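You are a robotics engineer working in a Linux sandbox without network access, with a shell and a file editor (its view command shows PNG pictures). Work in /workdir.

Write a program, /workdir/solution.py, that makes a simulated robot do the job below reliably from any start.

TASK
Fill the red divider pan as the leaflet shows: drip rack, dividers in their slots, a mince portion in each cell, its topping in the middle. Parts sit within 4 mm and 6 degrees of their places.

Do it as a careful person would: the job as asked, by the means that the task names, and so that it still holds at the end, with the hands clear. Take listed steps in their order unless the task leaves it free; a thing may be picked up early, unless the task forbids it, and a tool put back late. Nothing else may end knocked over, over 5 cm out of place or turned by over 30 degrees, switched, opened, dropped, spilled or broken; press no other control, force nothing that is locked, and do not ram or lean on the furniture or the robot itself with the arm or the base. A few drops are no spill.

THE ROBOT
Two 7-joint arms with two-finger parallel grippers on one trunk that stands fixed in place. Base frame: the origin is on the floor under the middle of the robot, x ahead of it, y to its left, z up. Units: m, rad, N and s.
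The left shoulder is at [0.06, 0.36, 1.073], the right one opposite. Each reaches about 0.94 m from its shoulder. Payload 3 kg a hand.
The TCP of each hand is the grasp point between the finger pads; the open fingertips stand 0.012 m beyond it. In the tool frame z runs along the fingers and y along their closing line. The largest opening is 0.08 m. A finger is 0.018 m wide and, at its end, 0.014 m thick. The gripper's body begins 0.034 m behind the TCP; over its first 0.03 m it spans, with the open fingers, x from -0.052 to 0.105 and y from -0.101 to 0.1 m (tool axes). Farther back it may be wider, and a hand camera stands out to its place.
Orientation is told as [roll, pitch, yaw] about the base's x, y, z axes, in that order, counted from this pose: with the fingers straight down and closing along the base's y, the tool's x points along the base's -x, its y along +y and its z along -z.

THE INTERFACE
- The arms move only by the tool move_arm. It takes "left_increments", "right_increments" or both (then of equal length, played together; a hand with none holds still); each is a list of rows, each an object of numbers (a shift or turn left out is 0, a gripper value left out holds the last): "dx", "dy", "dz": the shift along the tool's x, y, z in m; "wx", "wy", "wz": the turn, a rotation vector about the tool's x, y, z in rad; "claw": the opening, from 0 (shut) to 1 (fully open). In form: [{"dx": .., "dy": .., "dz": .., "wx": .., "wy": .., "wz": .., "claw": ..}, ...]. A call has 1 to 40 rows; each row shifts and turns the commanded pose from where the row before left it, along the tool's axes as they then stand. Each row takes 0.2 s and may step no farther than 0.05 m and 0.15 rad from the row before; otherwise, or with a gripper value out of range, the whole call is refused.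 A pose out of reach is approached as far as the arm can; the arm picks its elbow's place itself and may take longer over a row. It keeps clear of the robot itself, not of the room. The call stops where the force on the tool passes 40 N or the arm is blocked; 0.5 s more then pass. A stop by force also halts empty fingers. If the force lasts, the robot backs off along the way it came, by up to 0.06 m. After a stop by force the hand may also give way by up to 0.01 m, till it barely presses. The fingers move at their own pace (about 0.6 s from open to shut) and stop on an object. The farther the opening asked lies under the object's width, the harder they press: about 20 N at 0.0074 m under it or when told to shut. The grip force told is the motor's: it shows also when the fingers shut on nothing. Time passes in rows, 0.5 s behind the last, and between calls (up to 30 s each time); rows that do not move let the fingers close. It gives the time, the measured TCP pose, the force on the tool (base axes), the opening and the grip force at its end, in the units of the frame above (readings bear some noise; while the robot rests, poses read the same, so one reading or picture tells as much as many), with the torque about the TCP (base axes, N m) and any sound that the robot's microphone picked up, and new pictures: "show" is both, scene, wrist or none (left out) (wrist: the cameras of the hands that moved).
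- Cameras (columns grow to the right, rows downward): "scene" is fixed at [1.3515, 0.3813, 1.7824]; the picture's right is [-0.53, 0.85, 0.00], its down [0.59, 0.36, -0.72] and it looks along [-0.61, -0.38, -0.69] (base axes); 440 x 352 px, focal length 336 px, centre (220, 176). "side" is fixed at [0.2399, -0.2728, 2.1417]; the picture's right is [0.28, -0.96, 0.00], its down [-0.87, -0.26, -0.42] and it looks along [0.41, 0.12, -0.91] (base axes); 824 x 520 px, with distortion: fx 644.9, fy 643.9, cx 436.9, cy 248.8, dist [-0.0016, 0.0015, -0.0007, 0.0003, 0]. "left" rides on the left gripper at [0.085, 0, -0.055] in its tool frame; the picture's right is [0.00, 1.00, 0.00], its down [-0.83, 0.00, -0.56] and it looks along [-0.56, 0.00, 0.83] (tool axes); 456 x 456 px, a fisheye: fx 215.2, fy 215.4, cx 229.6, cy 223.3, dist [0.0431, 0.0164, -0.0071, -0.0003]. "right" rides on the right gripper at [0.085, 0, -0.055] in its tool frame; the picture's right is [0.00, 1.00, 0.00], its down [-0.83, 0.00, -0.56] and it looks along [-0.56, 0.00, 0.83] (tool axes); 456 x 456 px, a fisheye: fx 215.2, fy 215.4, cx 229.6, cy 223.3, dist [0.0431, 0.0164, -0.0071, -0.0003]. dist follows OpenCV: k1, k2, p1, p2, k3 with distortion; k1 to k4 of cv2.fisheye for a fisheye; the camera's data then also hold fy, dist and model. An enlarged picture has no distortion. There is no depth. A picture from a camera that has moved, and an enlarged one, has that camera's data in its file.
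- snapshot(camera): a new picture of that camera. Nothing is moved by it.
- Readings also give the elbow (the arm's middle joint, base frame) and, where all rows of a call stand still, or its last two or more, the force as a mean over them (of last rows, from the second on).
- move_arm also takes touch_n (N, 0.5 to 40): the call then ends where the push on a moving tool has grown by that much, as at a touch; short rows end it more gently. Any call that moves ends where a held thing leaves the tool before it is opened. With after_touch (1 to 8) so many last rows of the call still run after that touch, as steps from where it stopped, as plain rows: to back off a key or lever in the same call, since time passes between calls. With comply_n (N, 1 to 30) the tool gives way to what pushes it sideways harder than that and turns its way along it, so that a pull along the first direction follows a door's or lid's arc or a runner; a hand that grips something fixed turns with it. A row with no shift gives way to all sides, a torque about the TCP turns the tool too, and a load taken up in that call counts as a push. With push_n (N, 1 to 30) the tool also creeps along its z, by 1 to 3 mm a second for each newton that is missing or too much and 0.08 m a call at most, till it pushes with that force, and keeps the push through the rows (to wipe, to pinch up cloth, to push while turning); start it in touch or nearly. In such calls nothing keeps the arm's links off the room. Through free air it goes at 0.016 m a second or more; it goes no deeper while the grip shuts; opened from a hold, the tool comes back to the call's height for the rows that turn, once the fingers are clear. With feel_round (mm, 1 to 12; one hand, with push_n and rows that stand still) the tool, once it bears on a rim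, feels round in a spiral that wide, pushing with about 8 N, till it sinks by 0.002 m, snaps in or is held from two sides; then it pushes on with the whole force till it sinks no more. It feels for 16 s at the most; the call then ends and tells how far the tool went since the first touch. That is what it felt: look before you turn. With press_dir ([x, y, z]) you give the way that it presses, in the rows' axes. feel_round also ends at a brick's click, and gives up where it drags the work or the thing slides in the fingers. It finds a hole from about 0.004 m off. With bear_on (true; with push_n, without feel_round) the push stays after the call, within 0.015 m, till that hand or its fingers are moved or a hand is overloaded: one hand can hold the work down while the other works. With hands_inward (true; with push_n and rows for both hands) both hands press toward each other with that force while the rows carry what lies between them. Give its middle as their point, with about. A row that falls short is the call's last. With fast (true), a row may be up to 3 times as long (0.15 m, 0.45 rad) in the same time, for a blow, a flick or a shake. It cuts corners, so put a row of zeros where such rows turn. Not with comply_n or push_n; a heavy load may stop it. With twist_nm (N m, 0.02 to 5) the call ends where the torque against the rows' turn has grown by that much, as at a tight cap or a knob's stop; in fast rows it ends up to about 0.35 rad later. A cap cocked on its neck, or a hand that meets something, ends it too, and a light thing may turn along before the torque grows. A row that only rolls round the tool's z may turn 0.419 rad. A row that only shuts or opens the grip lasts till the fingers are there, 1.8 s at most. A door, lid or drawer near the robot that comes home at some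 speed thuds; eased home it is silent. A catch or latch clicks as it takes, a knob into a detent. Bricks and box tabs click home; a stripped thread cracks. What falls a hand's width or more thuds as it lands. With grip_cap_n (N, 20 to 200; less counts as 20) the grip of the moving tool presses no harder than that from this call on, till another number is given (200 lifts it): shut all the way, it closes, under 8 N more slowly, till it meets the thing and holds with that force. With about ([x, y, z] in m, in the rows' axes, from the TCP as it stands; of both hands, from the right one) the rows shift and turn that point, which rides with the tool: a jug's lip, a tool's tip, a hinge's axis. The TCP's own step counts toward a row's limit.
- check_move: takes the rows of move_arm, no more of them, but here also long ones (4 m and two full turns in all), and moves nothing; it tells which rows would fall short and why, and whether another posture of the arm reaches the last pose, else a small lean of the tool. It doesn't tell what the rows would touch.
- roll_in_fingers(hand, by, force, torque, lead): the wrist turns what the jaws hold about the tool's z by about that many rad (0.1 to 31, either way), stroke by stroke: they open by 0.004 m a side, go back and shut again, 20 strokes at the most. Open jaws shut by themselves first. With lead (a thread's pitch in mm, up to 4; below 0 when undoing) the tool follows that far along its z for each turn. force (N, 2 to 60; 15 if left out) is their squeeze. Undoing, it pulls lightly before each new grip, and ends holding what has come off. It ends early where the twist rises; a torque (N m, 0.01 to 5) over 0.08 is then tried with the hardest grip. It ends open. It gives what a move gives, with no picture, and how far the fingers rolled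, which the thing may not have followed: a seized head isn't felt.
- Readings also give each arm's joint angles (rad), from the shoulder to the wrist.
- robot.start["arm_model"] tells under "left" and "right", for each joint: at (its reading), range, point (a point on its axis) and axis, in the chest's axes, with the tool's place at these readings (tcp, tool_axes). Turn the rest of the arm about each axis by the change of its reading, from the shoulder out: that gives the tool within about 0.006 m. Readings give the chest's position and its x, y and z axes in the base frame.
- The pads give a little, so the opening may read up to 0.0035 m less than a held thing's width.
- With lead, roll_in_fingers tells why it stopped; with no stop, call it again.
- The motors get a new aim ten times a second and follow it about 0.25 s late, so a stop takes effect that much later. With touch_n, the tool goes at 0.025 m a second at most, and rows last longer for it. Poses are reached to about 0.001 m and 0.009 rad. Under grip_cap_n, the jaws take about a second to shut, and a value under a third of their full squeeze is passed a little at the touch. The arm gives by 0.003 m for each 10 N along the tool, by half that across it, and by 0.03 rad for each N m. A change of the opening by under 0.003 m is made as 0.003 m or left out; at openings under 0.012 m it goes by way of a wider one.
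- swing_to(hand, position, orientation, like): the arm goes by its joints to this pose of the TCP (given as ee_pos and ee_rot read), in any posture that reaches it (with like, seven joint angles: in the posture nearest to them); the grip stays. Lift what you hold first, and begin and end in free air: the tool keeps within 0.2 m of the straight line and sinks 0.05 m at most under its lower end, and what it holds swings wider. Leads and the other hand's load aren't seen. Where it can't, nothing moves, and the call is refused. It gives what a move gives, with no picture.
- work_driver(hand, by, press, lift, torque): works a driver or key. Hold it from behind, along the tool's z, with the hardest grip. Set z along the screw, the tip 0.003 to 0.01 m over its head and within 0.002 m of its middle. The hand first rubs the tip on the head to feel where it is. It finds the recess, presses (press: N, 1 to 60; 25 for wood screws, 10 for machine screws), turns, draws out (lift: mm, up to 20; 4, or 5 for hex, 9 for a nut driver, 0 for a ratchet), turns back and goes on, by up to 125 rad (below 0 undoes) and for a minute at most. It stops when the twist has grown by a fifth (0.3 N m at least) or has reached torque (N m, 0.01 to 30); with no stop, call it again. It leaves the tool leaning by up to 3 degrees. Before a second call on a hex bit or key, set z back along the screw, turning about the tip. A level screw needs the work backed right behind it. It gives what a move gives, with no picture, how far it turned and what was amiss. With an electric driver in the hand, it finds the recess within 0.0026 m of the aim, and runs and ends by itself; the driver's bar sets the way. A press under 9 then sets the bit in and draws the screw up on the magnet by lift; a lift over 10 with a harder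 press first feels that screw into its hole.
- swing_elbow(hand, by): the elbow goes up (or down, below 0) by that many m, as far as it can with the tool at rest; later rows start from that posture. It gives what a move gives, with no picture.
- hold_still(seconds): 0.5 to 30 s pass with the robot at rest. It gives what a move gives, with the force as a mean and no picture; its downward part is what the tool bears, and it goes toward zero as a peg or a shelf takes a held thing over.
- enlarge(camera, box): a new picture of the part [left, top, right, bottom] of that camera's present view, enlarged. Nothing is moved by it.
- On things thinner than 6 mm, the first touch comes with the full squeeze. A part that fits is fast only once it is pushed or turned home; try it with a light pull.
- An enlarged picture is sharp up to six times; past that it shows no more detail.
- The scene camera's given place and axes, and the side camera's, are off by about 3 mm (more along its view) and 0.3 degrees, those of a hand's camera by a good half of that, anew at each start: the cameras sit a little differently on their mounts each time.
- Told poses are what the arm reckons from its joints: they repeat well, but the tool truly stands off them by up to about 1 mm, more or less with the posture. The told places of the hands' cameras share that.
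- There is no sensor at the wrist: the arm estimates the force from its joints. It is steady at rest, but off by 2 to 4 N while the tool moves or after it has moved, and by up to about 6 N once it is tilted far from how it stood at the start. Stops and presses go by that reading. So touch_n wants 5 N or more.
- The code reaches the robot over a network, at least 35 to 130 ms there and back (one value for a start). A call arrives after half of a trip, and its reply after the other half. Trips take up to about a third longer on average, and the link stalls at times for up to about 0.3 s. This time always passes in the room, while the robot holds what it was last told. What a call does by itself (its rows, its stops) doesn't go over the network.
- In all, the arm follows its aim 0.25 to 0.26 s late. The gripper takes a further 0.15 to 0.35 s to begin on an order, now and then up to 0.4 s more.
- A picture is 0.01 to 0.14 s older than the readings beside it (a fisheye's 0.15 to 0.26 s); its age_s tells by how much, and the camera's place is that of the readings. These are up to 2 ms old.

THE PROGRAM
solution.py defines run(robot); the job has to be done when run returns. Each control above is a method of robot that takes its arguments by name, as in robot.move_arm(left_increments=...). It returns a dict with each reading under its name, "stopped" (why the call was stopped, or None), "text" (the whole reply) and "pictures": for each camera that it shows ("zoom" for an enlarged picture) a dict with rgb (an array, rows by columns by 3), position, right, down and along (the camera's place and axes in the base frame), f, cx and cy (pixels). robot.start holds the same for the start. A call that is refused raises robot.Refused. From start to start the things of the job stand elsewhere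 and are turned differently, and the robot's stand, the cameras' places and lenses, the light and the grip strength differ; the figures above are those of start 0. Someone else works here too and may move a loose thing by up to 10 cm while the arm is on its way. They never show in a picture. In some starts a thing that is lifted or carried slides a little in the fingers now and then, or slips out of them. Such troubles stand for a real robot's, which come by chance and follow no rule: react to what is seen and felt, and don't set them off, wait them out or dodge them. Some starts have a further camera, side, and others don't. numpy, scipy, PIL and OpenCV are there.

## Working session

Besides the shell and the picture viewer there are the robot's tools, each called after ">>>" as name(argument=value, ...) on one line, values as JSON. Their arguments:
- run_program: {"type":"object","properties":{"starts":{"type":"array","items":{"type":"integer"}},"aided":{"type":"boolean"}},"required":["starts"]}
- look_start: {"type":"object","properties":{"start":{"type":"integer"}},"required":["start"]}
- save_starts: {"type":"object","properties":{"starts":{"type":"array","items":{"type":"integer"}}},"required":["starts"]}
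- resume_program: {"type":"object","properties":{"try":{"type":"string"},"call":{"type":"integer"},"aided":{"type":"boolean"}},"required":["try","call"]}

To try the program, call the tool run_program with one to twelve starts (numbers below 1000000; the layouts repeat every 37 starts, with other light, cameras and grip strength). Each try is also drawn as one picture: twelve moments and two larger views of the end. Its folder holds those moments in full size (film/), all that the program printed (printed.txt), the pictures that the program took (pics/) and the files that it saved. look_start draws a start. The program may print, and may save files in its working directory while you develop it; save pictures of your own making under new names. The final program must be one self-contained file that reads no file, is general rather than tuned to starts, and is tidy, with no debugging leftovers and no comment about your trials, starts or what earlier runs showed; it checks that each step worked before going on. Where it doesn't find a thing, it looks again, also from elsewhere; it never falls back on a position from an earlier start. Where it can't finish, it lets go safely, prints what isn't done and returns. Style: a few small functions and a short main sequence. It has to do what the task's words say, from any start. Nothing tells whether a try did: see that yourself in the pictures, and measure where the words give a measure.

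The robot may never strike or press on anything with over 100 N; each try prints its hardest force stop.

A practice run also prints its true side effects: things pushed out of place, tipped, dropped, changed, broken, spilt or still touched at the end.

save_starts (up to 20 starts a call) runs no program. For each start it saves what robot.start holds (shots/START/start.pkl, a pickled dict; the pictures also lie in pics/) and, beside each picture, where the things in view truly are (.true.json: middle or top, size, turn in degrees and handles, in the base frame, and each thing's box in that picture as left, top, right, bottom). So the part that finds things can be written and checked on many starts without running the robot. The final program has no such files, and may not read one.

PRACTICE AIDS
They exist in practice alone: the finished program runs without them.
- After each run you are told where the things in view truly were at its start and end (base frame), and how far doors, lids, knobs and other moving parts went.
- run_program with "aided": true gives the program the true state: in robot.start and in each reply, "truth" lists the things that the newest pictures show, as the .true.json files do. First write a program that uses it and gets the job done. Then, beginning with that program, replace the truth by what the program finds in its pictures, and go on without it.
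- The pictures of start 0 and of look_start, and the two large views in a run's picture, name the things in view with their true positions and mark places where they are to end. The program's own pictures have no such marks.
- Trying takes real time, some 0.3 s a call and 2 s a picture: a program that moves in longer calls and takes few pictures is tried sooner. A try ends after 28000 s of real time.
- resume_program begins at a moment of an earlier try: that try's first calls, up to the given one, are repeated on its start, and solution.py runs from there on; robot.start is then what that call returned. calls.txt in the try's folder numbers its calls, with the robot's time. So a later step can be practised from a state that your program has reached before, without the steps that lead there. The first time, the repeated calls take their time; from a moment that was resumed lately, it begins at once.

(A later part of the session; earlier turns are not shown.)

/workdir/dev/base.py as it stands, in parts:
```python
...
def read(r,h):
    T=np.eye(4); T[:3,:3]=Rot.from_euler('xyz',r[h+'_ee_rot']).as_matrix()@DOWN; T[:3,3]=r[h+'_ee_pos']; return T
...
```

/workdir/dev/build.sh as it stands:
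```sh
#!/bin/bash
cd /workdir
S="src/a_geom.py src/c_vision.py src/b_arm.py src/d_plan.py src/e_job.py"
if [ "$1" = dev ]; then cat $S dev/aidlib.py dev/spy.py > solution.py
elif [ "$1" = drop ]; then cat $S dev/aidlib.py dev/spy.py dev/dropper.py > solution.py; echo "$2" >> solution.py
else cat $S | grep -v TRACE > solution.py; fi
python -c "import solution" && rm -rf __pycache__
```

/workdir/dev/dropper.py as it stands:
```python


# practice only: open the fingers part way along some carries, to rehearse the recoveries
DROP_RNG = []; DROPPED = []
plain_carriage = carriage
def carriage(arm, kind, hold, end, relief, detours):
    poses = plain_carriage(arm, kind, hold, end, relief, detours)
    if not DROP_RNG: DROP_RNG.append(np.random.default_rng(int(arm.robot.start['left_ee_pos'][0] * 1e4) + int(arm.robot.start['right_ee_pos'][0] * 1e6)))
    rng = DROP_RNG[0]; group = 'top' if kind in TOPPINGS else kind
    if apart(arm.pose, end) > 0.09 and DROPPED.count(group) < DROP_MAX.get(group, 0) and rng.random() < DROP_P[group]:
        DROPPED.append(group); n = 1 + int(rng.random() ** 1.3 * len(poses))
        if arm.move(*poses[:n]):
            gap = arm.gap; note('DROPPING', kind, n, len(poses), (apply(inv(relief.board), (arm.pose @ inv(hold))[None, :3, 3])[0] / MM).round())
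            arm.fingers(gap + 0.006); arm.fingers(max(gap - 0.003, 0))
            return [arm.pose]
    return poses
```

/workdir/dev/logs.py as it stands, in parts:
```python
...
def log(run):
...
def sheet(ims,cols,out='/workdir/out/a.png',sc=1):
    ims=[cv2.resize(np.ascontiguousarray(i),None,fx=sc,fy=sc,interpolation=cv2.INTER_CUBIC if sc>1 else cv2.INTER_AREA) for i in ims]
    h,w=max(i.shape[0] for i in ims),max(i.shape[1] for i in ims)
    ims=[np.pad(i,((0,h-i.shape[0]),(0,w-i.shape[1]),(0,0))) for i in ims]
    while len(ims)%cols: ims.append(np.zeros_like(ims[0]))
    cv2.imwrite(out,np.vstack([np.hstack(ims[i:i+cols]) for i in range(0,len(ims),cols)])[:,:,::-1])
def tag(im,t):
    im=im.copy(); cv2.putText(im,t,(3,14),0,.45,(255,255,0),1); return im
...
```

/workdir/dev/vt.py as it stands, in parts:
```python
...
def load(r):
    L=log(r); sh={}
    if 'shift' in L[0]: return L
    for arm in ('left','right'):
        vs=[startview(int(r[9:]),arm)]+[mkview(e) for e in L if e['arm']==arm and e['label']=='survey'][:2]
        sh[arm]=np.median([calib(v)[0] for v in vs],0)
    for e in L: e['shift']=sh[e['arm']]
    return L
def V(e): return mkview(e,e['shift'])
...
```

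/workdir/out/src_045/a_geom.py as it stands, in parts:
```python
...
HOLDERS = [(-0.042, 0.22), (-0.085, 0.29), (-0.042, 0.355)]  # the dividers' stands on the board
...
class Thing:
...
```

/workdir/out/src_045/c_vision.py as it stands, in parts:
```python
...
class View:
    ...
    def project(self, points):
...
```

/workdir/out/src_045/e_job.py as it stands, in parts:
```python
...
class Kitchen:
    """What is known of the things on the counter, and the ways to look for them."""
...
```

>>> run_program(starts=[60,61,62,63,64,65,66,67], aided=true)

```text
start 60: the program ran to its end; ended at 299 s after 141 calls; force stops 0; side effects: none; picture: runs/046_start60/film.png
truly, at the start (base frame, m): red divider pan middle [0.74, 0.135, 0.953], turned -90.0 degrees; drip rack middle [0.786, 0.43, 0.964], turned 106.0 degrees; pan divider middle [0.673, 0.465, 0.946], turned -90.0 degrees; pan divider middle [0.673, 0.33, 0.946], turned -90.0 degrees; pan divider middle [0.63, 0.4, 0.946], turned -90.0 degrees; mince portion middle [0.645, -0.185, 0.943], turned 54.0 degrees; onion slice middle [0.618, 0.049, 0.927], turned -56.0 degrees; mince portion middle [0.765, -0.128, 0.943], turned -93.0 degrees; green pepper ring middle [0.64, 0.16, 0.927], turned -145.0 degrees; mince portion middle [0.765, -0.204, 0.943], turned -89.0 degrees; boiled egg slice middle [0.629, -0.269, 0.927], turned 102.0 degrees; mince portion middle [0.765, -0.28, 0.943], turned -91.0 degrees; orange pepper ring middle [0.626, -0.065, 0.927], turned -153.0 degrees; long yellow board middle [0.715, 0.11, 0.922], turned -90.0 degrees; trivet middle [0.675, -0.48, 0.919], turned -85.0 degrees; bamboo lid middle [0.968, 0.452, 1.014], turned -85.0 degrees
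truly, at the end (base frame, m): red divider pan middle [0.74, 0.135, 0.953], turned -90.0 degrees; drip rack middle [0.741, 0.135, 0.968], turned 90.0 degrees; pan divider middle [0.713, 0.42, 0.923], turned -89.0 degrees; pan divider middle [0.652, 0.322, 0.935], turned -97.0 degrees; pan divider middle [0.623, 0.395, 0.958], turned -88.0 degrees; mince portion middle [0.638, -0.023, 0.943], turned 69.0 degrees; onion slice middle [0.618, 0.049, 0.927], turned -56.0 degrees; mince portion middle [0.74, 0.08, 0.958], turned -86.0 degrees; green pepper ring middle [0.64, 0.16, 0.927], turned -145.0 degrees; mince portion middle [0.762, -0.166, 0.943], turned -97.0 degrees; boiled egg slice middle [0.629, -0.269, 0.927], turned 102.0 degrees; mince portion middle [0.765, -0.28, 0.943], turned -91.0 degrees; orange pepper ring middle [0.625, -0.066, 0.927], turned -153.0 degrees; trivet middle [0.675, -0.48, 0.919], turned -85.0 degrees
Not done: the divider at +54 mm along the pan isn't at its place
Not done: the divider at +0 mm along the pan isn't at its place
Not done: the divider at -54 mm along the pan isn't at its place
Not done: the mince at +82 mm along the pan isn't at its place
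Not done: the mince at +28 mm along the pan isn't at its place
Not done: the mince at -28 mm along the pan isn't at its place
Not done: the mince at -82 mm along the pan isn't at its place
Not done: the onion at +82 mm along the pan isn't at its place
Not done: the green pepper at +28 mm along the pan isn't at its place
Not done: the egg at -28 mm along the pan isn't at its place
Not done: the orange pepper at -82 mm along the pan isn't at its place

start 61: the program ran to its end; ended at 299 s after 139 calls; force stops 0; side effects: none; picture: runs/046_start61/film.png
truly, at the start (base frame, m): red divider pan middle [0.79, 0.185, 0.953], turned -90.0 degrees; drip rack middle [0.815, 0.46, 0.964], turned -90.0 degrees; pan divider middle [0.723, 0.515, 0.946], turned -90.0 degrees; pan divider middle [0.723, 0.38, 0.946], turned -90.0 degrees; pan divider middle [0.68, 0.45, 0.946], turned -90.0 degrees; mince portion middle [0.815, -0.002, 0.943], turned -88.0 degrees; onion slice middle [0.825, -0.15, 0.927], turned 175.0 degrees; mince portion middle [0.815, -0.078, 0.943], turned -93.0 degrees; green pepper ring middle [0.671, -0.077, 0.927], turned 42.0 degrees; mince portion middle [0.688, -0.229, 0.943], turned 92.0 degrees; boiled egg slice middle [0.645, -0.158, 0.923], turned -99.0 degrees; mince portion middle [0.815, -0.23, 0.943], turned -91.0 degrees; orange pepper ring middle [0.664, 0.091, 0.927], turned 127.0 degrees; long yellow board middle [0.765, 0.16, 0.922], turned -90.0 degrees; trivet middle [0.725, -0.43, 0.919], turned -85.0 degrees
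truly, at the end (base frame, m): red divider pan middle [0.79, 0.186, 0.953], turned -90.0 degrees; drip rack middle [0.79, 0.184, 0.968], turned 90.0 degrees; pan divider middle [0.723, 0.515, 0.946], turned -90.0 degrees; pan divider middle [0.757, 0.379, 0.931], turned -60.0 degrees; pan divider middle [0.648, 0.378, 0.921], turned -67.0 degrees; mince portion middle [0.815, -0.002, 0.943], turned -88.0 degrees; onion slice middle [0.825, -0.15, 0.927], turned 175.0 degrees; mince portion middle [0.816, -0.078, 0.943], turned -93.0 degrees; green pepper ring middle [0.671, -0.077, 0.927], turned 42.0 degrees; mince portion middle [0.682, -0.027, 0.943], turned 85.0 degrees; boiled egg slice middle [0.645, -0.158, 0.923], turned -99.0 degrees; mince portion middle [0.789, -0.059, 0.985], turned -107.0 degrees; orange pepper ring middle [0.664, 0.091, 0.927], turned 126.0 degrees
Not done: the divider at +54 mm along the pan isn't at its place
Not done: the divider at +0 mm along the pan isn't at its place
Not done: the divider at -54 mm along the pan isn't at its place
Not done: the mince at +82 mm along the pan isn't at its place
Not done: the mince at +28 mm along the pan isn't at its place
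Not done: the mince at -28 mm along the pan isn't at its place
Not done: the mince at -82 mm along the pan isn't at its place
Not done: the onion at +82 mm along the pan isn't at its place
Not done: the green pepper at +28 mm along the pan isn't at its place
Not done: the egg at -28 mm along the pan isn't at its place
Not done: the orange pepper at -82 mm along the pan isn't at its place

start 62: the program ran to its end; ended at 320 s after 154 calls; force stops 0; side effects: none; picture: runs/046_start62/film.png
truly, at the start (base frame, m): red divider pan middle [0.59, 0.085, 0.953], turned -90.0 degrees; drip rack middle [0.615, 0.36, 0.964], turned -90.0 degrees; pan divider middle [0.523, 0.415, 0.946], turned -90.0 degrees; pan divider middle [0.523, 0.28, 0.946], turned -90.0 degrees; pan divider middle [0.48, 0.35, 0.946], turned -90.0 degrees; mince portion middle [0.696, -0.054, 0.937], turned -176.0 degrees; onion slice middle [0.505, -0.254, 0.927], turned -90.0 degrees; mince portion middle [0.577, -0.107, 0.943], turned -130.0 degrees; green pepper ring middle [0.48, 0.059, 0.927], turned 34.0 degrees; mince portion middle [0.615, -0.254, 0.943], turned -89.0 degrees; boiled egg slice middle [0.47, -0.375, 0.922], turned 51.0 degrees; mince portion middle [0.615, -0.33, 0.943], turned -91.0 degrees; orange pepper ring middle [0.45, -0.191, 0.925], turned -122.0 degrees; long yellow board middle [0.565, 0.06, 0.922], turned -90.0 degrees; wooden spatula middle [0.84, -0.26, 0.916], turned -6.0 degrees; trivet middle [0.525, -0.53, 0.919], turned -85.0 degrees
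truly, at the end (base frame, m): red divider pan middle [0.589, 0.085, 0.953], turned -90.0 degrees; drip rack middle [0.589, 0.086, 0.968], turned -90.0 degrees; pan divider middle [0.559, 0.388, 0.929], turned -83.0 degrees; pan divider middle [0.499, 0.263, 0.935], turned -90.0 degrees; pan divider middle [0.436, 0.294, 0.917], turned -90.0 degrees; mince portion middle [0.696, -0.054, 0.937], turned -176.0 degrees; onion slice middle [0.505, -0.254, 0.927], turned -90.0 degrees; mince portion middle [0.532, -0.114, 0.945], turned 164.0 degrees; green pepper ring middle [0.479, 0.059, 0.927], turned 34.0 degrees; mince portion middle [0.614, -0.208, 0.943], turned -89.0 degrees; boiled egg slice middle [0.47, -0.375, 0.922], turned 51.0 degrees; mince portion middle [0.613, -0.307, 0.943], turned -91.0 degrees; orange pepper ring middle [0.45, -0.191, 0.925], turned -122.0 degrees; trivet middle [0.525, -0.53, 0.919], turned -85.0 degrees; meatloaf leaflet middle [0.741, -0.584, 1.043], turned -93.0 degrees
truly, parts that move: oven door turns from 0 (shut) to 88 (open) degrees: 0 at the start, 0 to 0 on the way, 0 at the end
Not done: the divider at +54 mm along the pan isn't at its place
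Not done: the divider at +0 mm along the pan isn't at its place
Not done: the divider at -54 mm along the pan isn't at its place
Not done: the mince at +82 mm along the pan isn't at its place
Not done: the mince at +28 mm along the pan isn't at its place
Not done: the mince at -28 mm along the pan isn't at its place
Not done: the mince at -82 mm along the pan isn't at its place
Not done: the onion at +82 mm along the pan isn't at its place
Not done: the green pepper at +28 mm along the pan isn't at its place
Not done: the egg at -28 mm along the pan isn't at its place
Not done: the orange pepper at -82 mm along the pan isn't at its place

start 63: the program ran to its end; ended at 262 s after 122 calls; force stops 0; side effects: none; picture: runs/046_start63/film.png
truly, at the start (base frame, m): red divider pan middle [0.776, 0.139, 0.953], turned -90.0 degrees; drip rack middle [0.802, 0.414, 0.964], turned -90.0 degrees; pan divider middle [0.71, 0.469, 0.946], turned -90.0 degrees; pan divider middle [0.71, 0.334, 0.946], turned -90.0 degrees; pan divider middle [0.667, 0.404, 0.946], turned -90.0 degrees; mince portion middle [0.801, -0.048, 0.943], turned -88.0 degrees; onion slice middle [0.666, -0.21, 0.927], turned 114.0 degrees; mince portion middle [0.801, -0.124, 0.943], turned -93.0 degrees; green pepper ring middle [0.671, 0.031, 0.927], turned -161.0 degrees; mince portion middle [0.801, -0.2, 0.943], turned -89.0 degrees; boiled egg slice middle [0.657, -0.098, 0.927], turned -145.0 degrees; mince portion middle [0.743, -0.317, 0.941], turned 49.0 degrees; orange pepper ring middle [0.644, 0.14, 0.927], turned -48.0 degrees; long yellow board middle [0.751, 0.114, 0.922], turned -90.0 degrees
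truly, at the end (base frame, m): red divider pan middle [0.776, 0.139, 0.953], turned -90.0 degrees; drip rack middle [0.776, 0.139, 0.968], turned 90.0 degrees; pan divider middle [0.754, 0.361, 0.926], turned -72.0 degrees; pan divider middle [0.76, 0.326, 0.923], turned -77.0 degrees; pan divider middle [0.693, 0.366, 0.935], turned -74.0 degrees; mince portion middle [0.801, -0.048, 0.943], turned -88.0 degrees; onion slice middle [0.664, -0.214, 0.927], turned 113.0 degrees; mince portion middle [0.794, -0.118, 0.945], turned 163.0 degrees; green pepper ring middle [0.671, 0.031, 0.927], turned -161.0 degrees; mince portion middle [0.804, -0.201, 0.943], turned -89.0 degrees; boiled egg slice middle [0.657, -0.098, 0.927], turned -145.0 degrees; mince portion middle [0.701, -0.181, 0.943], turned 65.0 degrees; orange pepper ring middle [0.644, 0.14, 0.927], turned -48.0 degrees
truly, parts that move: top drawer slides from 0 (shut) to 475 (open) mm: 0 at the start, 0 to 0 on the way, 0 at the end
Not done: the divider at +54 mm along the pan isn't at its place
Not done: the divider at +0 mm along the pan isn't at its place
Not done: the divider at -54 mm along the pan isn't at its place
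Not done: the mince at +82 mm along the pan isn't at its place
Not done: the mince at +28 mm along the pan isn't at its place
Not done: the mince at -28 mm along the pan isn't at its place
Not done: the mince at -82 mm along the pan isn't at its place
Not done: the onion at +82 mm along the pan isn't at its place
Not done: the green pepper at +28 mm along the pan isn't at its place
Not done: the egg at -28 mm along the pan isn't at its place
Not done: the orange pepper at -82 mm along the pan isn't at its place

start 64: the program ran to its end; ended at 187 s after 87 calls; force stops 0; side effects: none; picture: runs/046_start64/film.png
truly, at the start (base frame, m): red divider pan middle [0.74, 0.235, 0.953], turned -90.0 degrees; drip rack middle [0.765, 0.51, 0.964], turned -90.0 degrees; pan divider middle [0.673, 0.565, 0.946], turned -90.0 degrees; pan divider middle [0.673, 0.43, 0.946], turned -90.0 degrees; pan divider middle [0.63, 0.5, 0.946], turned -90.0 degrees; mince portion middle [0.736, 0.022, 0.943], turned 173.0 degrees; onion slice middle [0.606, -0.113, 0.927], turned 142.0 degrees; mince portion middle [0.827, -0.078, 0.943], turned -111.0 degrees; green pepper ring middle [0.838, -0.154, 0.922], turned -24.0 degrees; mince portion middle [0.709, -0.104, 0.943], turned 98.0 degrees; boiled egg slice middle [0.624, -0.202, 0.927], turned 116.0 degrees; mince portion middle [0.711, -0.224, 0.94], turned 35.0 degrees; orange pepper ring middle [0.839, 0.048, 0.922], turned -149.0 degrees; long yellow board middle [0.715, 0.21, 0.922], turned -90.0 degrees; trivet middle [0.675, -0.38, 0.919], turned -85.0 degrees
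truly, at the end (base frame, m): red divider pan middle [0.74, 0.235, 0.953], turned -90.0 degrees; drip rack middle [0.74, 0.235, 0.968], turned -90.0 degrees; pan divider middle [0.676, 0.545, 0.958], turned -86.0 degrees; pan divider middle [0.654, 0.42, 0.935], turned -94.0 degrees; pan divider middle [0.595, 0.5, 0.92], turned -90.0 degrees; mince portion middle [0.668, 0.017, 0.943], turned 174.0 degrees; onion slice middle [0.606, -0.113, 0.927], turned 143.0 degrees; mince portion middle [0.827, -0.078, 0.943], turned -111.0 degrees; green pepper ring middle [0.838, -0.154, 0.922], turned -24.0 degrees; mince portion middle [0.709, -0.104, 0.943], turned 98.0 degrees; boiled egg slice middle [0.624, -0.202, 0.927], turned 116.0 degrees; mince portion middle [0.711, -0.224, 0.94], turned 35.0 degrees; orange pepper ring middle [0.839, 0.048, 0.922], turned -149.0 degrees; trivet middle [0.675, -0.38, 0.919], turned -85.0 degrees; dial middle [0.64, -0.73, 0.958], turned to 0.0 degrees (shut 0.0, open 355.0)
truly, parts that move: dial turns from 0 (shut) to 355 (open) degrees: 0 at the start, 0 to 0 on the way, 0 at the end
Not done: the divider at +54 mm along the pan isn't at its place
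Not done: the divider at +0 mm along the pan isn't at its place
Not done: the divider at -54 mm along the pan isn't at its place
Not done: the mince at +82 mm along the pan isn't at its place
Not done: the mince at +28 mm along the pan isn't at its place
Not done: the mince at -28 mm along the pan isn't at its place
Not done: the mince at -82 mm along the pan isn't at its place
Not done: the onion at +82 mm along the pan isn't at its place
Not done: the green pepper at +28 mm along the pan isn't at its place
Not done: the egg at -28 mm along the pan isn't at its place
Not done: the orange pepper at -82 mm along the pan isn't at its place

start 65: the program ran to its end; ended at 286 s after 153 calls; force stops 0; side effects: lp divider2 on the floor; picture: runs/046_start65/film.png
truly, at the start (base frame, m): red divider pan middle [0.64, 0.035, 0.953], turned -90.0 degrees; drip rack middle [0.654, 0.422, 0.959], turned 89.0 degrees; pan divider middle [0.573, 0.365, 0.946], turned -90.0 degrees; pan divider middle [0.573, 0.23, 0.946], turned -90.0 degrees; pan divider middle [0.53, 0.3, 0.946], turned -90.0 degrees; mince portion middle [0.53, 0.056, 0.943], turned -168.0 degrees; onion slice middle [0.515, -0.109, 0.927], turned 76.0 degrees; mince portion middle [0.691, -0.236, 0.943], turned 82.0 degrees; green pepper ring middle [0.696, -0.164, 0.927], turned 160.0 degrees; mince portion middle [0.547, -0.374, 0.943], turned -70.0 degrees; boiled egg slice middle [0.492, -0.279, 0.923], turned -98.0 degrees; mince portion middle [0.576, -0.173, 0.943], turned -88.0 degrees; orange pepper ring middle [0.599, -0.252, 0.927], turned 0.0 degrees; bamboo lid middle [0.868, 0.353, 1.014], turned -85.0 degrees; trivet middle [0.575, -0.58, 0.919],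 turned -85.0 degrees; white pot middle [0.864, 0.353, 0.955], turned -90.0 degrees
truly, at the end (base frame, m): red divider pan middle [0.64, 0.035, 0.953], turned -90.0 degrees; drip rack middle [0.641, 0.036, 0.968], turned 90.0 degrees; pan divider middle [0.577, 0.258, 0.938], turned -70.0 degrees; pan divider middle [0.557, 0.225, 0.935], turned -89.0 degrees; pan divider middle [0.145, -0.104, 0.001], turned -120.0 degrees; mince portion middle [0.529, 0.044, 0.943], turned 165.0 degrees; onion slice middle [0.515, -0.109, 0.927], turned 76.0 degrees; mince portion middle [0.686, -0.203, 0.943], turned 93.0 degrees; green pepper ring middle [0.697, -0.158, 0.927], turned 158.0 degrees; mince portion middle [0.547, -0.374, 0.943], turned -70.0 degrees; boiled egg slice middle [0.492, -0.279, 0.923], turned -98.0 degrees; mince portion middle [0.582, -0.15, 0.943], turned -74.0 degrees; orange pepper ring middle [0.599, -0.252, 0.927], turned 0.0 degrees; trivet middle [0.575, -0.58, 0.919], turned -85.0 degrees
Not done: the divider at +54 mm along the pan isn't at its place
Not done: the divider at +0 mm along the pan isn't at its place
Not done: the divider at -54 mm along the pan isn't at its place
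Not done: the mince at +82 mm along the pan isn't at its place
Not done: the mince at +28 mm along the pan isn't at its place
Not done: the mince at -28 mm along the pan isn't at its place
Not done: the mince at -82 mm along the pan isn't at its place
Not done: the onion at +82 mm along the pan isn't at its place
Not done: the green pepper at +28 mm along the pan isn't at its place
Not done: the egg at -28 mm along the pan isn't at its place
Not done: the orange pepper at -82 mm along the pan isn't at its place

start 66: the program ran to its end; ended at 244 s after 117 calls; force stops 0; side effects: none; picture: runs/046_start66/film.png
truly, at the start (base frame, m): red divider pan middle [0.74, 0.035, 0.953], turned -90.0 degrees; drip rack middle [0.765, 0.31, 0.964], turned -90.0 degrees; pan divider middle [0.673, 0.365, 0.946], turned -90.0 degrees; pan divider middle [0.673, 0.23, 0.946], turned -90.0 degrees; pan divider middle [0.63, 0.3, 0.946], turned -90.0 degrees; mince portion middle [0.765, -0.152, 0.943], turned -88.0 degrees; onion slice middle [0.593, -0.233, 0.923], turned 179.0 degrees; mince portion middle [0.765, -0.228, 0.943], turned -93.0 degrees; green pepper ring middle [0.596, -0.295, 0.924], turned -126.0 degrees; mince portion middle [0.629, -0.048, 0.943], turned -12.0 degrees; boiled egg slice middle [0.593, -0.367, 0.923], turned -72.0 degrees; mince portion middle [0.784, -0.318, 0.943], turned 101.0 degrees; orange pepper ring middle [0.659, -0.311, 0.927], turned 18.0 degrees; trivet middle [0.675, -0.58, 0.919], turned -85.0 degrees
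truly, at the end (base frame, m): red divider pan middle [0.739, 0.035, 0.953], turned -90.0 degrees; drip rack middle [0.738, 0.034, 0.968], turned 90.0 degrees; pan divider middle [0.721, 0.272, 0.923], turned -72.0 degrees; pan divider middle [0.598, 0.189, 0.921], turned -152.0 degrees; pan divider middle [0.624, 0.3, 0.958], turned -90.0 degrees; mince portion middle [0.764, -0.127, 0.943], turned -83.0 degrees; onion slice middle [0.592, -0.233, 0.923], turned 179.0 degrees; mince portion middle [0.765, -0.229, 0.943], turned -93.0 degrees; green pepper ring middle [0.595, -0.295, 0.923], turned -126.0 degrees; mince portion middle [0.629, -0.048, 0.943], turned -12.0 degrees; boiled egg slice middle [0.593, -0.367, 0.923], turned -72.0 degrees; mince portion middle [0.777, -0.17, 0.945], turned -120.0 degrees; orange pepper ring middle [0.659, -0.311, 0.927], turned 18.0 degrees; trivet middle [0.675, -0.58, 0.919], turned -85.0 degrees
Not done: the divider at +54 mm along the pan isn't at its place
Not done: the divider at +0 mm along the pan isn't at its place
Not done: the divider at -54 mm along the pan isn't at its place
Not done: the mince at +82 mm along the pan isn't at its place
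Not done: the mince at +28 mm along the pan isn't at its place
Not done: the mince at -28 mm along the pan isn't at its place
Not done: the mince at -82 mm along the pan isn't at its place
Not done: the onion at +82 mm along the pan isn't at its place
Not done: the green pepper at +28 mm along the pan isn't at its place
Not done: the egg at -28 mm along the pan isn't at its place
Not done: the orange pepper at -82 mm along the pan isn't at its place

start 67: the program ran to its end; ended at 264 s after 122 calls; force stops 0; side effects: none; picture: runs/046_start67/film.png
truly, at the start (base frame, m): red divider pan middle [0.747, 0.044, 0.953], turned -90.0 degrees; drip rack middle [0.771, 0.319, 0.964], turned -90.0 degrees; pan divider middle [0.679, 0.373, 0.946], turned -90.0 degrees; pan divider middle [0.679, 0.238, 0.946], turned -90.0 degrees; pan divider middle [0.636, 0.308, 0.946], turned -90.0 degrees; mince portion middle [0.772, -0.143, 0.943], turned -88.0 degrees; onion slice middle [0.704, -0.287, 0.927], turned 44.0 degrees; mince portion middle [0.772, -0.219, 0.943], turned -93.0 degrees; green pepper ring middle [0.618, 0.061, 0.927], turned -21.0 degrees; mince portion middle [0.651, -0.379, 0.943], turned 13.0 degrees; boiled egg slice middle [0.596, -0.21, 0.922], turned -59.0 degrees; mince portion middle [0.817, -0.32, 0.943], turned -137.0 degrees; orange pepper ring middle [0.642, -0.132, 0.927], turned 161.0 degrees; trivet middle [0.675, -0.58, 0.919], turned -85.0 degrees; long yellow board middle [0.722, 0.019, 0.922], turned -90.0 degrees
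truly, at the end (base frame, m): red divider pan middle [0.747, 0.044, 0.953], turned -90.0 degrees; drip rack middle [0.748, 0.043, 0.968], turned -90.0 degrees; pan divider middle [0.725, 0.271, 0.929], turned -66.0 degrees; pan divider middle [0.703, 0.228, 0.931], turned -83.0 degrees; pan divider middle [0.655, 0.269, 0.939], turned -76.0 degrees; mince portion middle [0.772, -0.144, 0.943], turned -88.0 degrees; onion slice middle [0.704, -0.287, 0.927], turned 44.0 degrees; mince portion middle [0.772, -0.219, 0.943], turned -93.0 degrees; green pepper ring middle [0.618, 0.061, 0.927], turned -21.0 degrees; mince portion middle [0.645, -0.273, 0.943], turned 31.0 degrees; boiled egg slice middle [0.596, -0.21, 0.922], turned -59.0 degrees; mince portion middle [0.784, -0.151, 0.985], turned -122.0 degrees; orange pepper ring middle [0.642, -0.132, 0.927], turned 161.0 degrees; trivet middle [0.675, -0.58, 0.919], turned -85.0 degrees
truly, parts that move: top drawer slides from 0 (shut) to 475 (open) mm: 0 at the start, 0 to 0 on the way, 0 at the end
Not done: the divider at +54 mm along the pan isn't at its place
Not done: the divider at +0 mm along the pan isn't at its place
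Not done: the divider at -54 mm along the pan isn't at its place
Not done: the mince at +82 mm along the pan isn't at its place
Not done: the mince at +28 mm along the pan isn't at its place
Not done: the mince at -28 mm along the pan isn't at its place
Not done: the mince at -82 mm along the pan isn't at its place
Not done: the onion at +82 mm along the pan isn't at its place
Not done: the green pepper at +28 mm along the pan isn't at its place
Not done: the egg at -28 mm along the pan isn't at its place
Not done: the orange pepper at -82 mm along the pan isn't at its place
```

```bash
cd /workdir; dev/build.sh; diff solution.py out/solution_045.py && echo same; grep -H CASE runs/046_*/notes.txt | sed 's/runs.046_//; s/.notes.txt//' | cut -c1-200
```

```text
same
start60:125 CASE 10 divider 1 lead [667.15, 316.88, 998.4] off [-14.15, 5.12, -63.4] z 13.0 tilt 90 yaw -97.0 [0.104, 0.002, 0.049]
start60:152 CASE 15 divider 1 lead [622.46, 373.24, 951.6] off [0.54, 21.76, 6.4] z 36.0 tilt 0 yaw -88.0 [0.104, 0.002, 0.049]
start60:180 CASE 20 divider 4 lead [689.51, 365.12, 950.5] off [23.49, 54.88, -27.5] z 1.0 tilt 90 yaw -89.0 [0.104, 0.002, 0.049]
start60:215 CASE 25 mince 7 lead [635.98, 4.1, 998.13] off [2.02, -27.1, -55.13] z 21.0 tilt 0 yaw 69.0 [0.047, 0.09, 0.042]
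start60:252 CASE 30 mince 8 lead [746.62, 90.83, 1025.08] off [-6.62, -10.83, -67.08] z 36.0 tilt 90 yaw -86.0 [0.047, 0.09, 0.042]
start60:292 CASE 35 mince 2 lead [758.22, -133.86, 962.08] off [3.78, -32.14, -19.08] z 21.0 tilt 0 yaw -97.0 [0.047, 0.09, 0.042]
start61:117 CASE 10 divider 4 lead [741.45, 342.73, 1026.4] off [15.55, 36.27, -95.4] z 9.0 tilt 98 yaw -59.0 [0.104, 0.002, 0.049]
start61:145 CASE 15 divider 6 lead [679.93, 351.51, 949.1] off [-30.93, 26.49, -28.1] z -1.0 tilt 107 yaw -67.0 [0.104, 0.002, 0.049]
start61:174 CASE 20 divider 1 lead [729.37, 476.05, 949.93] off [-6.37, 38.95, -3.93] z 24.0 tilt 0 yaw -90.0 [0.104, 0.002, 0.049]
start61:205 CASE 25 mince 1 lead [810.89, -31.61, 981.18] off [5.11, -46.39, -38.18] z 21.0 tilt 0 yaw -93.0 [0.047, 0.09, 0.042]
start61:250 CASE 30 mince 7 lead [780.92, -35.46, 982.79] off [8.08, -23.54, 2.21] z 63.0 tilt 0 yaw -107.0 [0.047, 0.09, 0.042]
start61:292 CASE 35 mince 8 lead [681.05, -13.4, 947.54] off [0.95, -13.6, -4.54] z 21.0 tilt 0 yaw 85.0 [0.047, 0.09, 0.042]
start62:156 CASE 15 divider 3 lead [512.04, 252.18, 998.3] off [-10.04, 11.82, -54.3] z 22.0 tilt 69 yaw -91.0 [0.104, 0.002, 0.049]
start62:184 CASE 20 divider 5 lead [472.26, 272.74, 959.5] off [-36.26, 21.26, -42.5] z -5.0 tilt 70 yaw -90.0 [0.104, 0.002, 0.049]
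start62:212 CASE 25 divider 3 lead [534.38, 335.32, 960.7] off [23.62, 52.68, -31.7] z 7.0 tilt 103 yaw -83.0 [0.104, 0.002, 0.049]
start62:250 CASE 30 mince 4 lead [581.31, 6.25, 1023.83] off [-49.31, -120.25, -78.83] z 23.0 tilt 90 yaw 163.0 [0.047, 0.09, 0.042]
start62:286 CASE 35 mince 1 lead [610.93, -205.33, 938.0] off [3.07, -2.67, 5.0] z 21.0 tilt 0 yaw -89.0 [0.047, 0.09, 0.042]
start62:316 CASE 40 mince 2 lead [610.93, -257.13, 981.0] off [2.07, -49.87, -38.0] z 21.0 tilt 0 yaw -91.0 [0.047, 0.09, 0.042]
start63:126 CASE 10 divider 4 lead [727.81, 297.0, 1023.4] off [32.19, 29.0, -100.4] z 1.0 tilt 90 yaw -77.0 [0.104, 0.002, 0.049]
start63:153 CASE 15 divider 4 lead [666.49, 334.46, 948.8] off [26.51, 31.54, -13.8] z 13.0 tilt 90 yaw -74.0 [0.104, 0.002, 0.049]
start63:182 CASE 20 divider 6 lead [733.16, 328.61, 1026.38] off [20.84, 32.39, -100.38] z 4.0 tilt 90 yaw -72.0 [0.104, 0.002, 0.049]
start63:215 CASE 25 mince 3 lead [793.45, -26.54, 1024.54] off [0.55, -91.46, -79.54] z 23.0 tilt 90 yaw 166.0 [0.047, 0.09, 0.042]
start63:256 CASE 30 mince 7 lead [707.33, -121.73, 987.37] off [-6.33, -59.27, -44.37] z 21.0 tilt 0 yaw 65.0 [0.047, 0.09, 0.042]
start64:116 CASE 10 divider 2 lead [683.6, 409.79, 998.8] off [-29.6, 11.21, -63.8] z 13.0 tilt 90 yaw -94.0 [0.104, 0.002, 0.049]
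start64:142 CASE 15 divider 1 lead [623.74, 473.87, 951.3] off [-28.74, 26.13, -31.3] z -2.0 tilt 111 yaw -90.0 [0.104, 0.002, 0.049]
start64:169 CASE 20 divider 2 lead [682.57, 506.52, 950.6] off [-6.57, 38.48, 7.4] z 36.0 tilt 0 yaw -86.0 [0.104, 0.002, 0.049]
start65:109 CASE 10 divider 1 lead [581.21, 215.78, 998.5] off [-3.21, 10.22, -40.5] z 36.0 tilt 0 yaw -88.0 [0.104, 0.002, 0.049]
start65:136 CASE 15 divider 3 lead [530.57, 246.16, 949.3] off [1.43, 18.84, 8.7] z 36.0 tilt 0 yaw -78.0 [0.104, 0.002, 0.049]
start65:164 CASE 20 divider 5 lead [595.15, 244.94, 998.4] off [-450.15, -348.94, -997.4] z -921.0 tilt 90 yaw -120.0 [0.104, 0.002, 0.049]
start65:202 CASE 25 mince 4 lead [585.03, -135.4, 1024.7] off [-3.03, -14.6, -81.7] z 21.0 tilt 0 yaw -74.0 [0.047, 0.09, 0.042]
start65:244 CASE 30 mince 2 lead [678.97, -166.61, 998.7] off [7.03, -36.39, -55.7] z 21.0 tilt 0 yaw 93.0 [0.047, 0.09, 0.042]
start65:281 CASE 35 mince 7 lead [528.83, 42.73, 939.89] off [0.17, 1.27, 3.11] z 21.0 tilt 0 yaw 165.0 [0.047, 0.09, 0.042]
start66:126 CASE 10 divider 5 lead [693.77, 183.94, 1026.5] off [-94.77, 5.06, -105.5] z -1.0 tilt 98 yaw -152.0 [0.104, 0.002, 0.049]
start66:153 CASE 15 divider 1 lead [624.54, 273.11, 948.6] off [-0.54, 26.89, 9.4] z 36.0 tilt 0 yaw -90.0 [0.104, 0.002, 0.049]
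start66:181 CASE 20 divider 5 lead [692.26, 250.98, 1000.67] off [28.74, 21.02, -77.67] z 1.0 tilt 90 yaw -72.0 [0.104, 0.002, 0.049]
start66:218 CASE 25 mince 4 lead [771.22, -198.01, 979.98] off [-7.22, 71.01, -36.98] z 21.0 tilt 0 yaw -83.0 [0.047, 0.09, 0.042]
start67:128 CASE 10 divider 3 lead [667.87, 209.63, 999.1] off [34.13, 18.37, -68.1] z 9.0 tilt 105 yaw -81.0 [0.104, 0.002, 0.049]
start67:157 CASE 15 divider 5 lead [633.51, 231.66, 949.77] off [27.49, 38.34, -10.77] z 17.0 tilt 81 yaw -75.0 [0.104, 0.002, 0.049]
start67:188 CASE 20 divider 5 lead [699.18, 254.27, 998.99] off [25.82, 16.73, -69.99] z 7.0 tilt 75 yaw -66.0 [0.104, 0.002, 0.049]
start67:228 CASE 25 mince 8 lead [782.04, -108.88, 1025.01] off [1.96, -42.12, -40.01] z 63.0 tilt 0 yaw -122.0 [0.047, 0.09, 0.042]
start67:258 CASE 30 mince 5 lead [643.48, -225.1, 950.06] off [1.52, -47.9, -7.06] z 21.0 tilt 0 yaw 31.0 [0.047, 0.09, 0.042]
```

```bash
cd /workdir; cat > dev/cases.py <<'E'
exec(open('/workdir/dev/vt.py').read())
def cases(batch='046'):
    for f in sorted(glob.glob(f'/workdir/runs/{batch}_*/cases.pks')):
        run=f.split('/')[-2]; L=log(run); h=open(f,'rb')
        while h.peek(1):
            first,kind,lead,t=pickle.load(h)
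            es=[e for e in L[first:first+6] if e['label']=='around'][:4]
            yield run,first,kind,lead,t,es
def kitchen(e):
    k=Kitchen.__new__(Kitchen); k.board=e['board']; th=[Thing(a,b) for a,b in e['things']]
    k.pan=th[0]; k.placed={}; k.loose=th[1:]; k.stocked=HOLDERS; k.returned=[]; k.releases={}
    return k
E
cat > dev/t_view.py <<'E'
exec(open('/workdir/dev/cases.py').read())
ims=[]
for run,first,kind,lead,t,es in cases():
    if (run[-2:],first) in [('60',15),('65',15),('61',30),('62',30)]:
        for e in es:
            v=V(e); c=v.project(np.array([t['centre']]))[0].astype(int); lo=np.clip(c-90,0,456-180)
            ims.append(tag(cv2.resize(e['pic']['rgb'][lo[1]:lo[1]+180,lo[0]:lo[0]+180],None,fx=1.7,fy=1.7,interpolation=cv2.INTER_CUBIC),f'{run[-2:]} {first}'))
sheet(ims,4)
E
python dev/t_view.py
```

```text
(no output)
```

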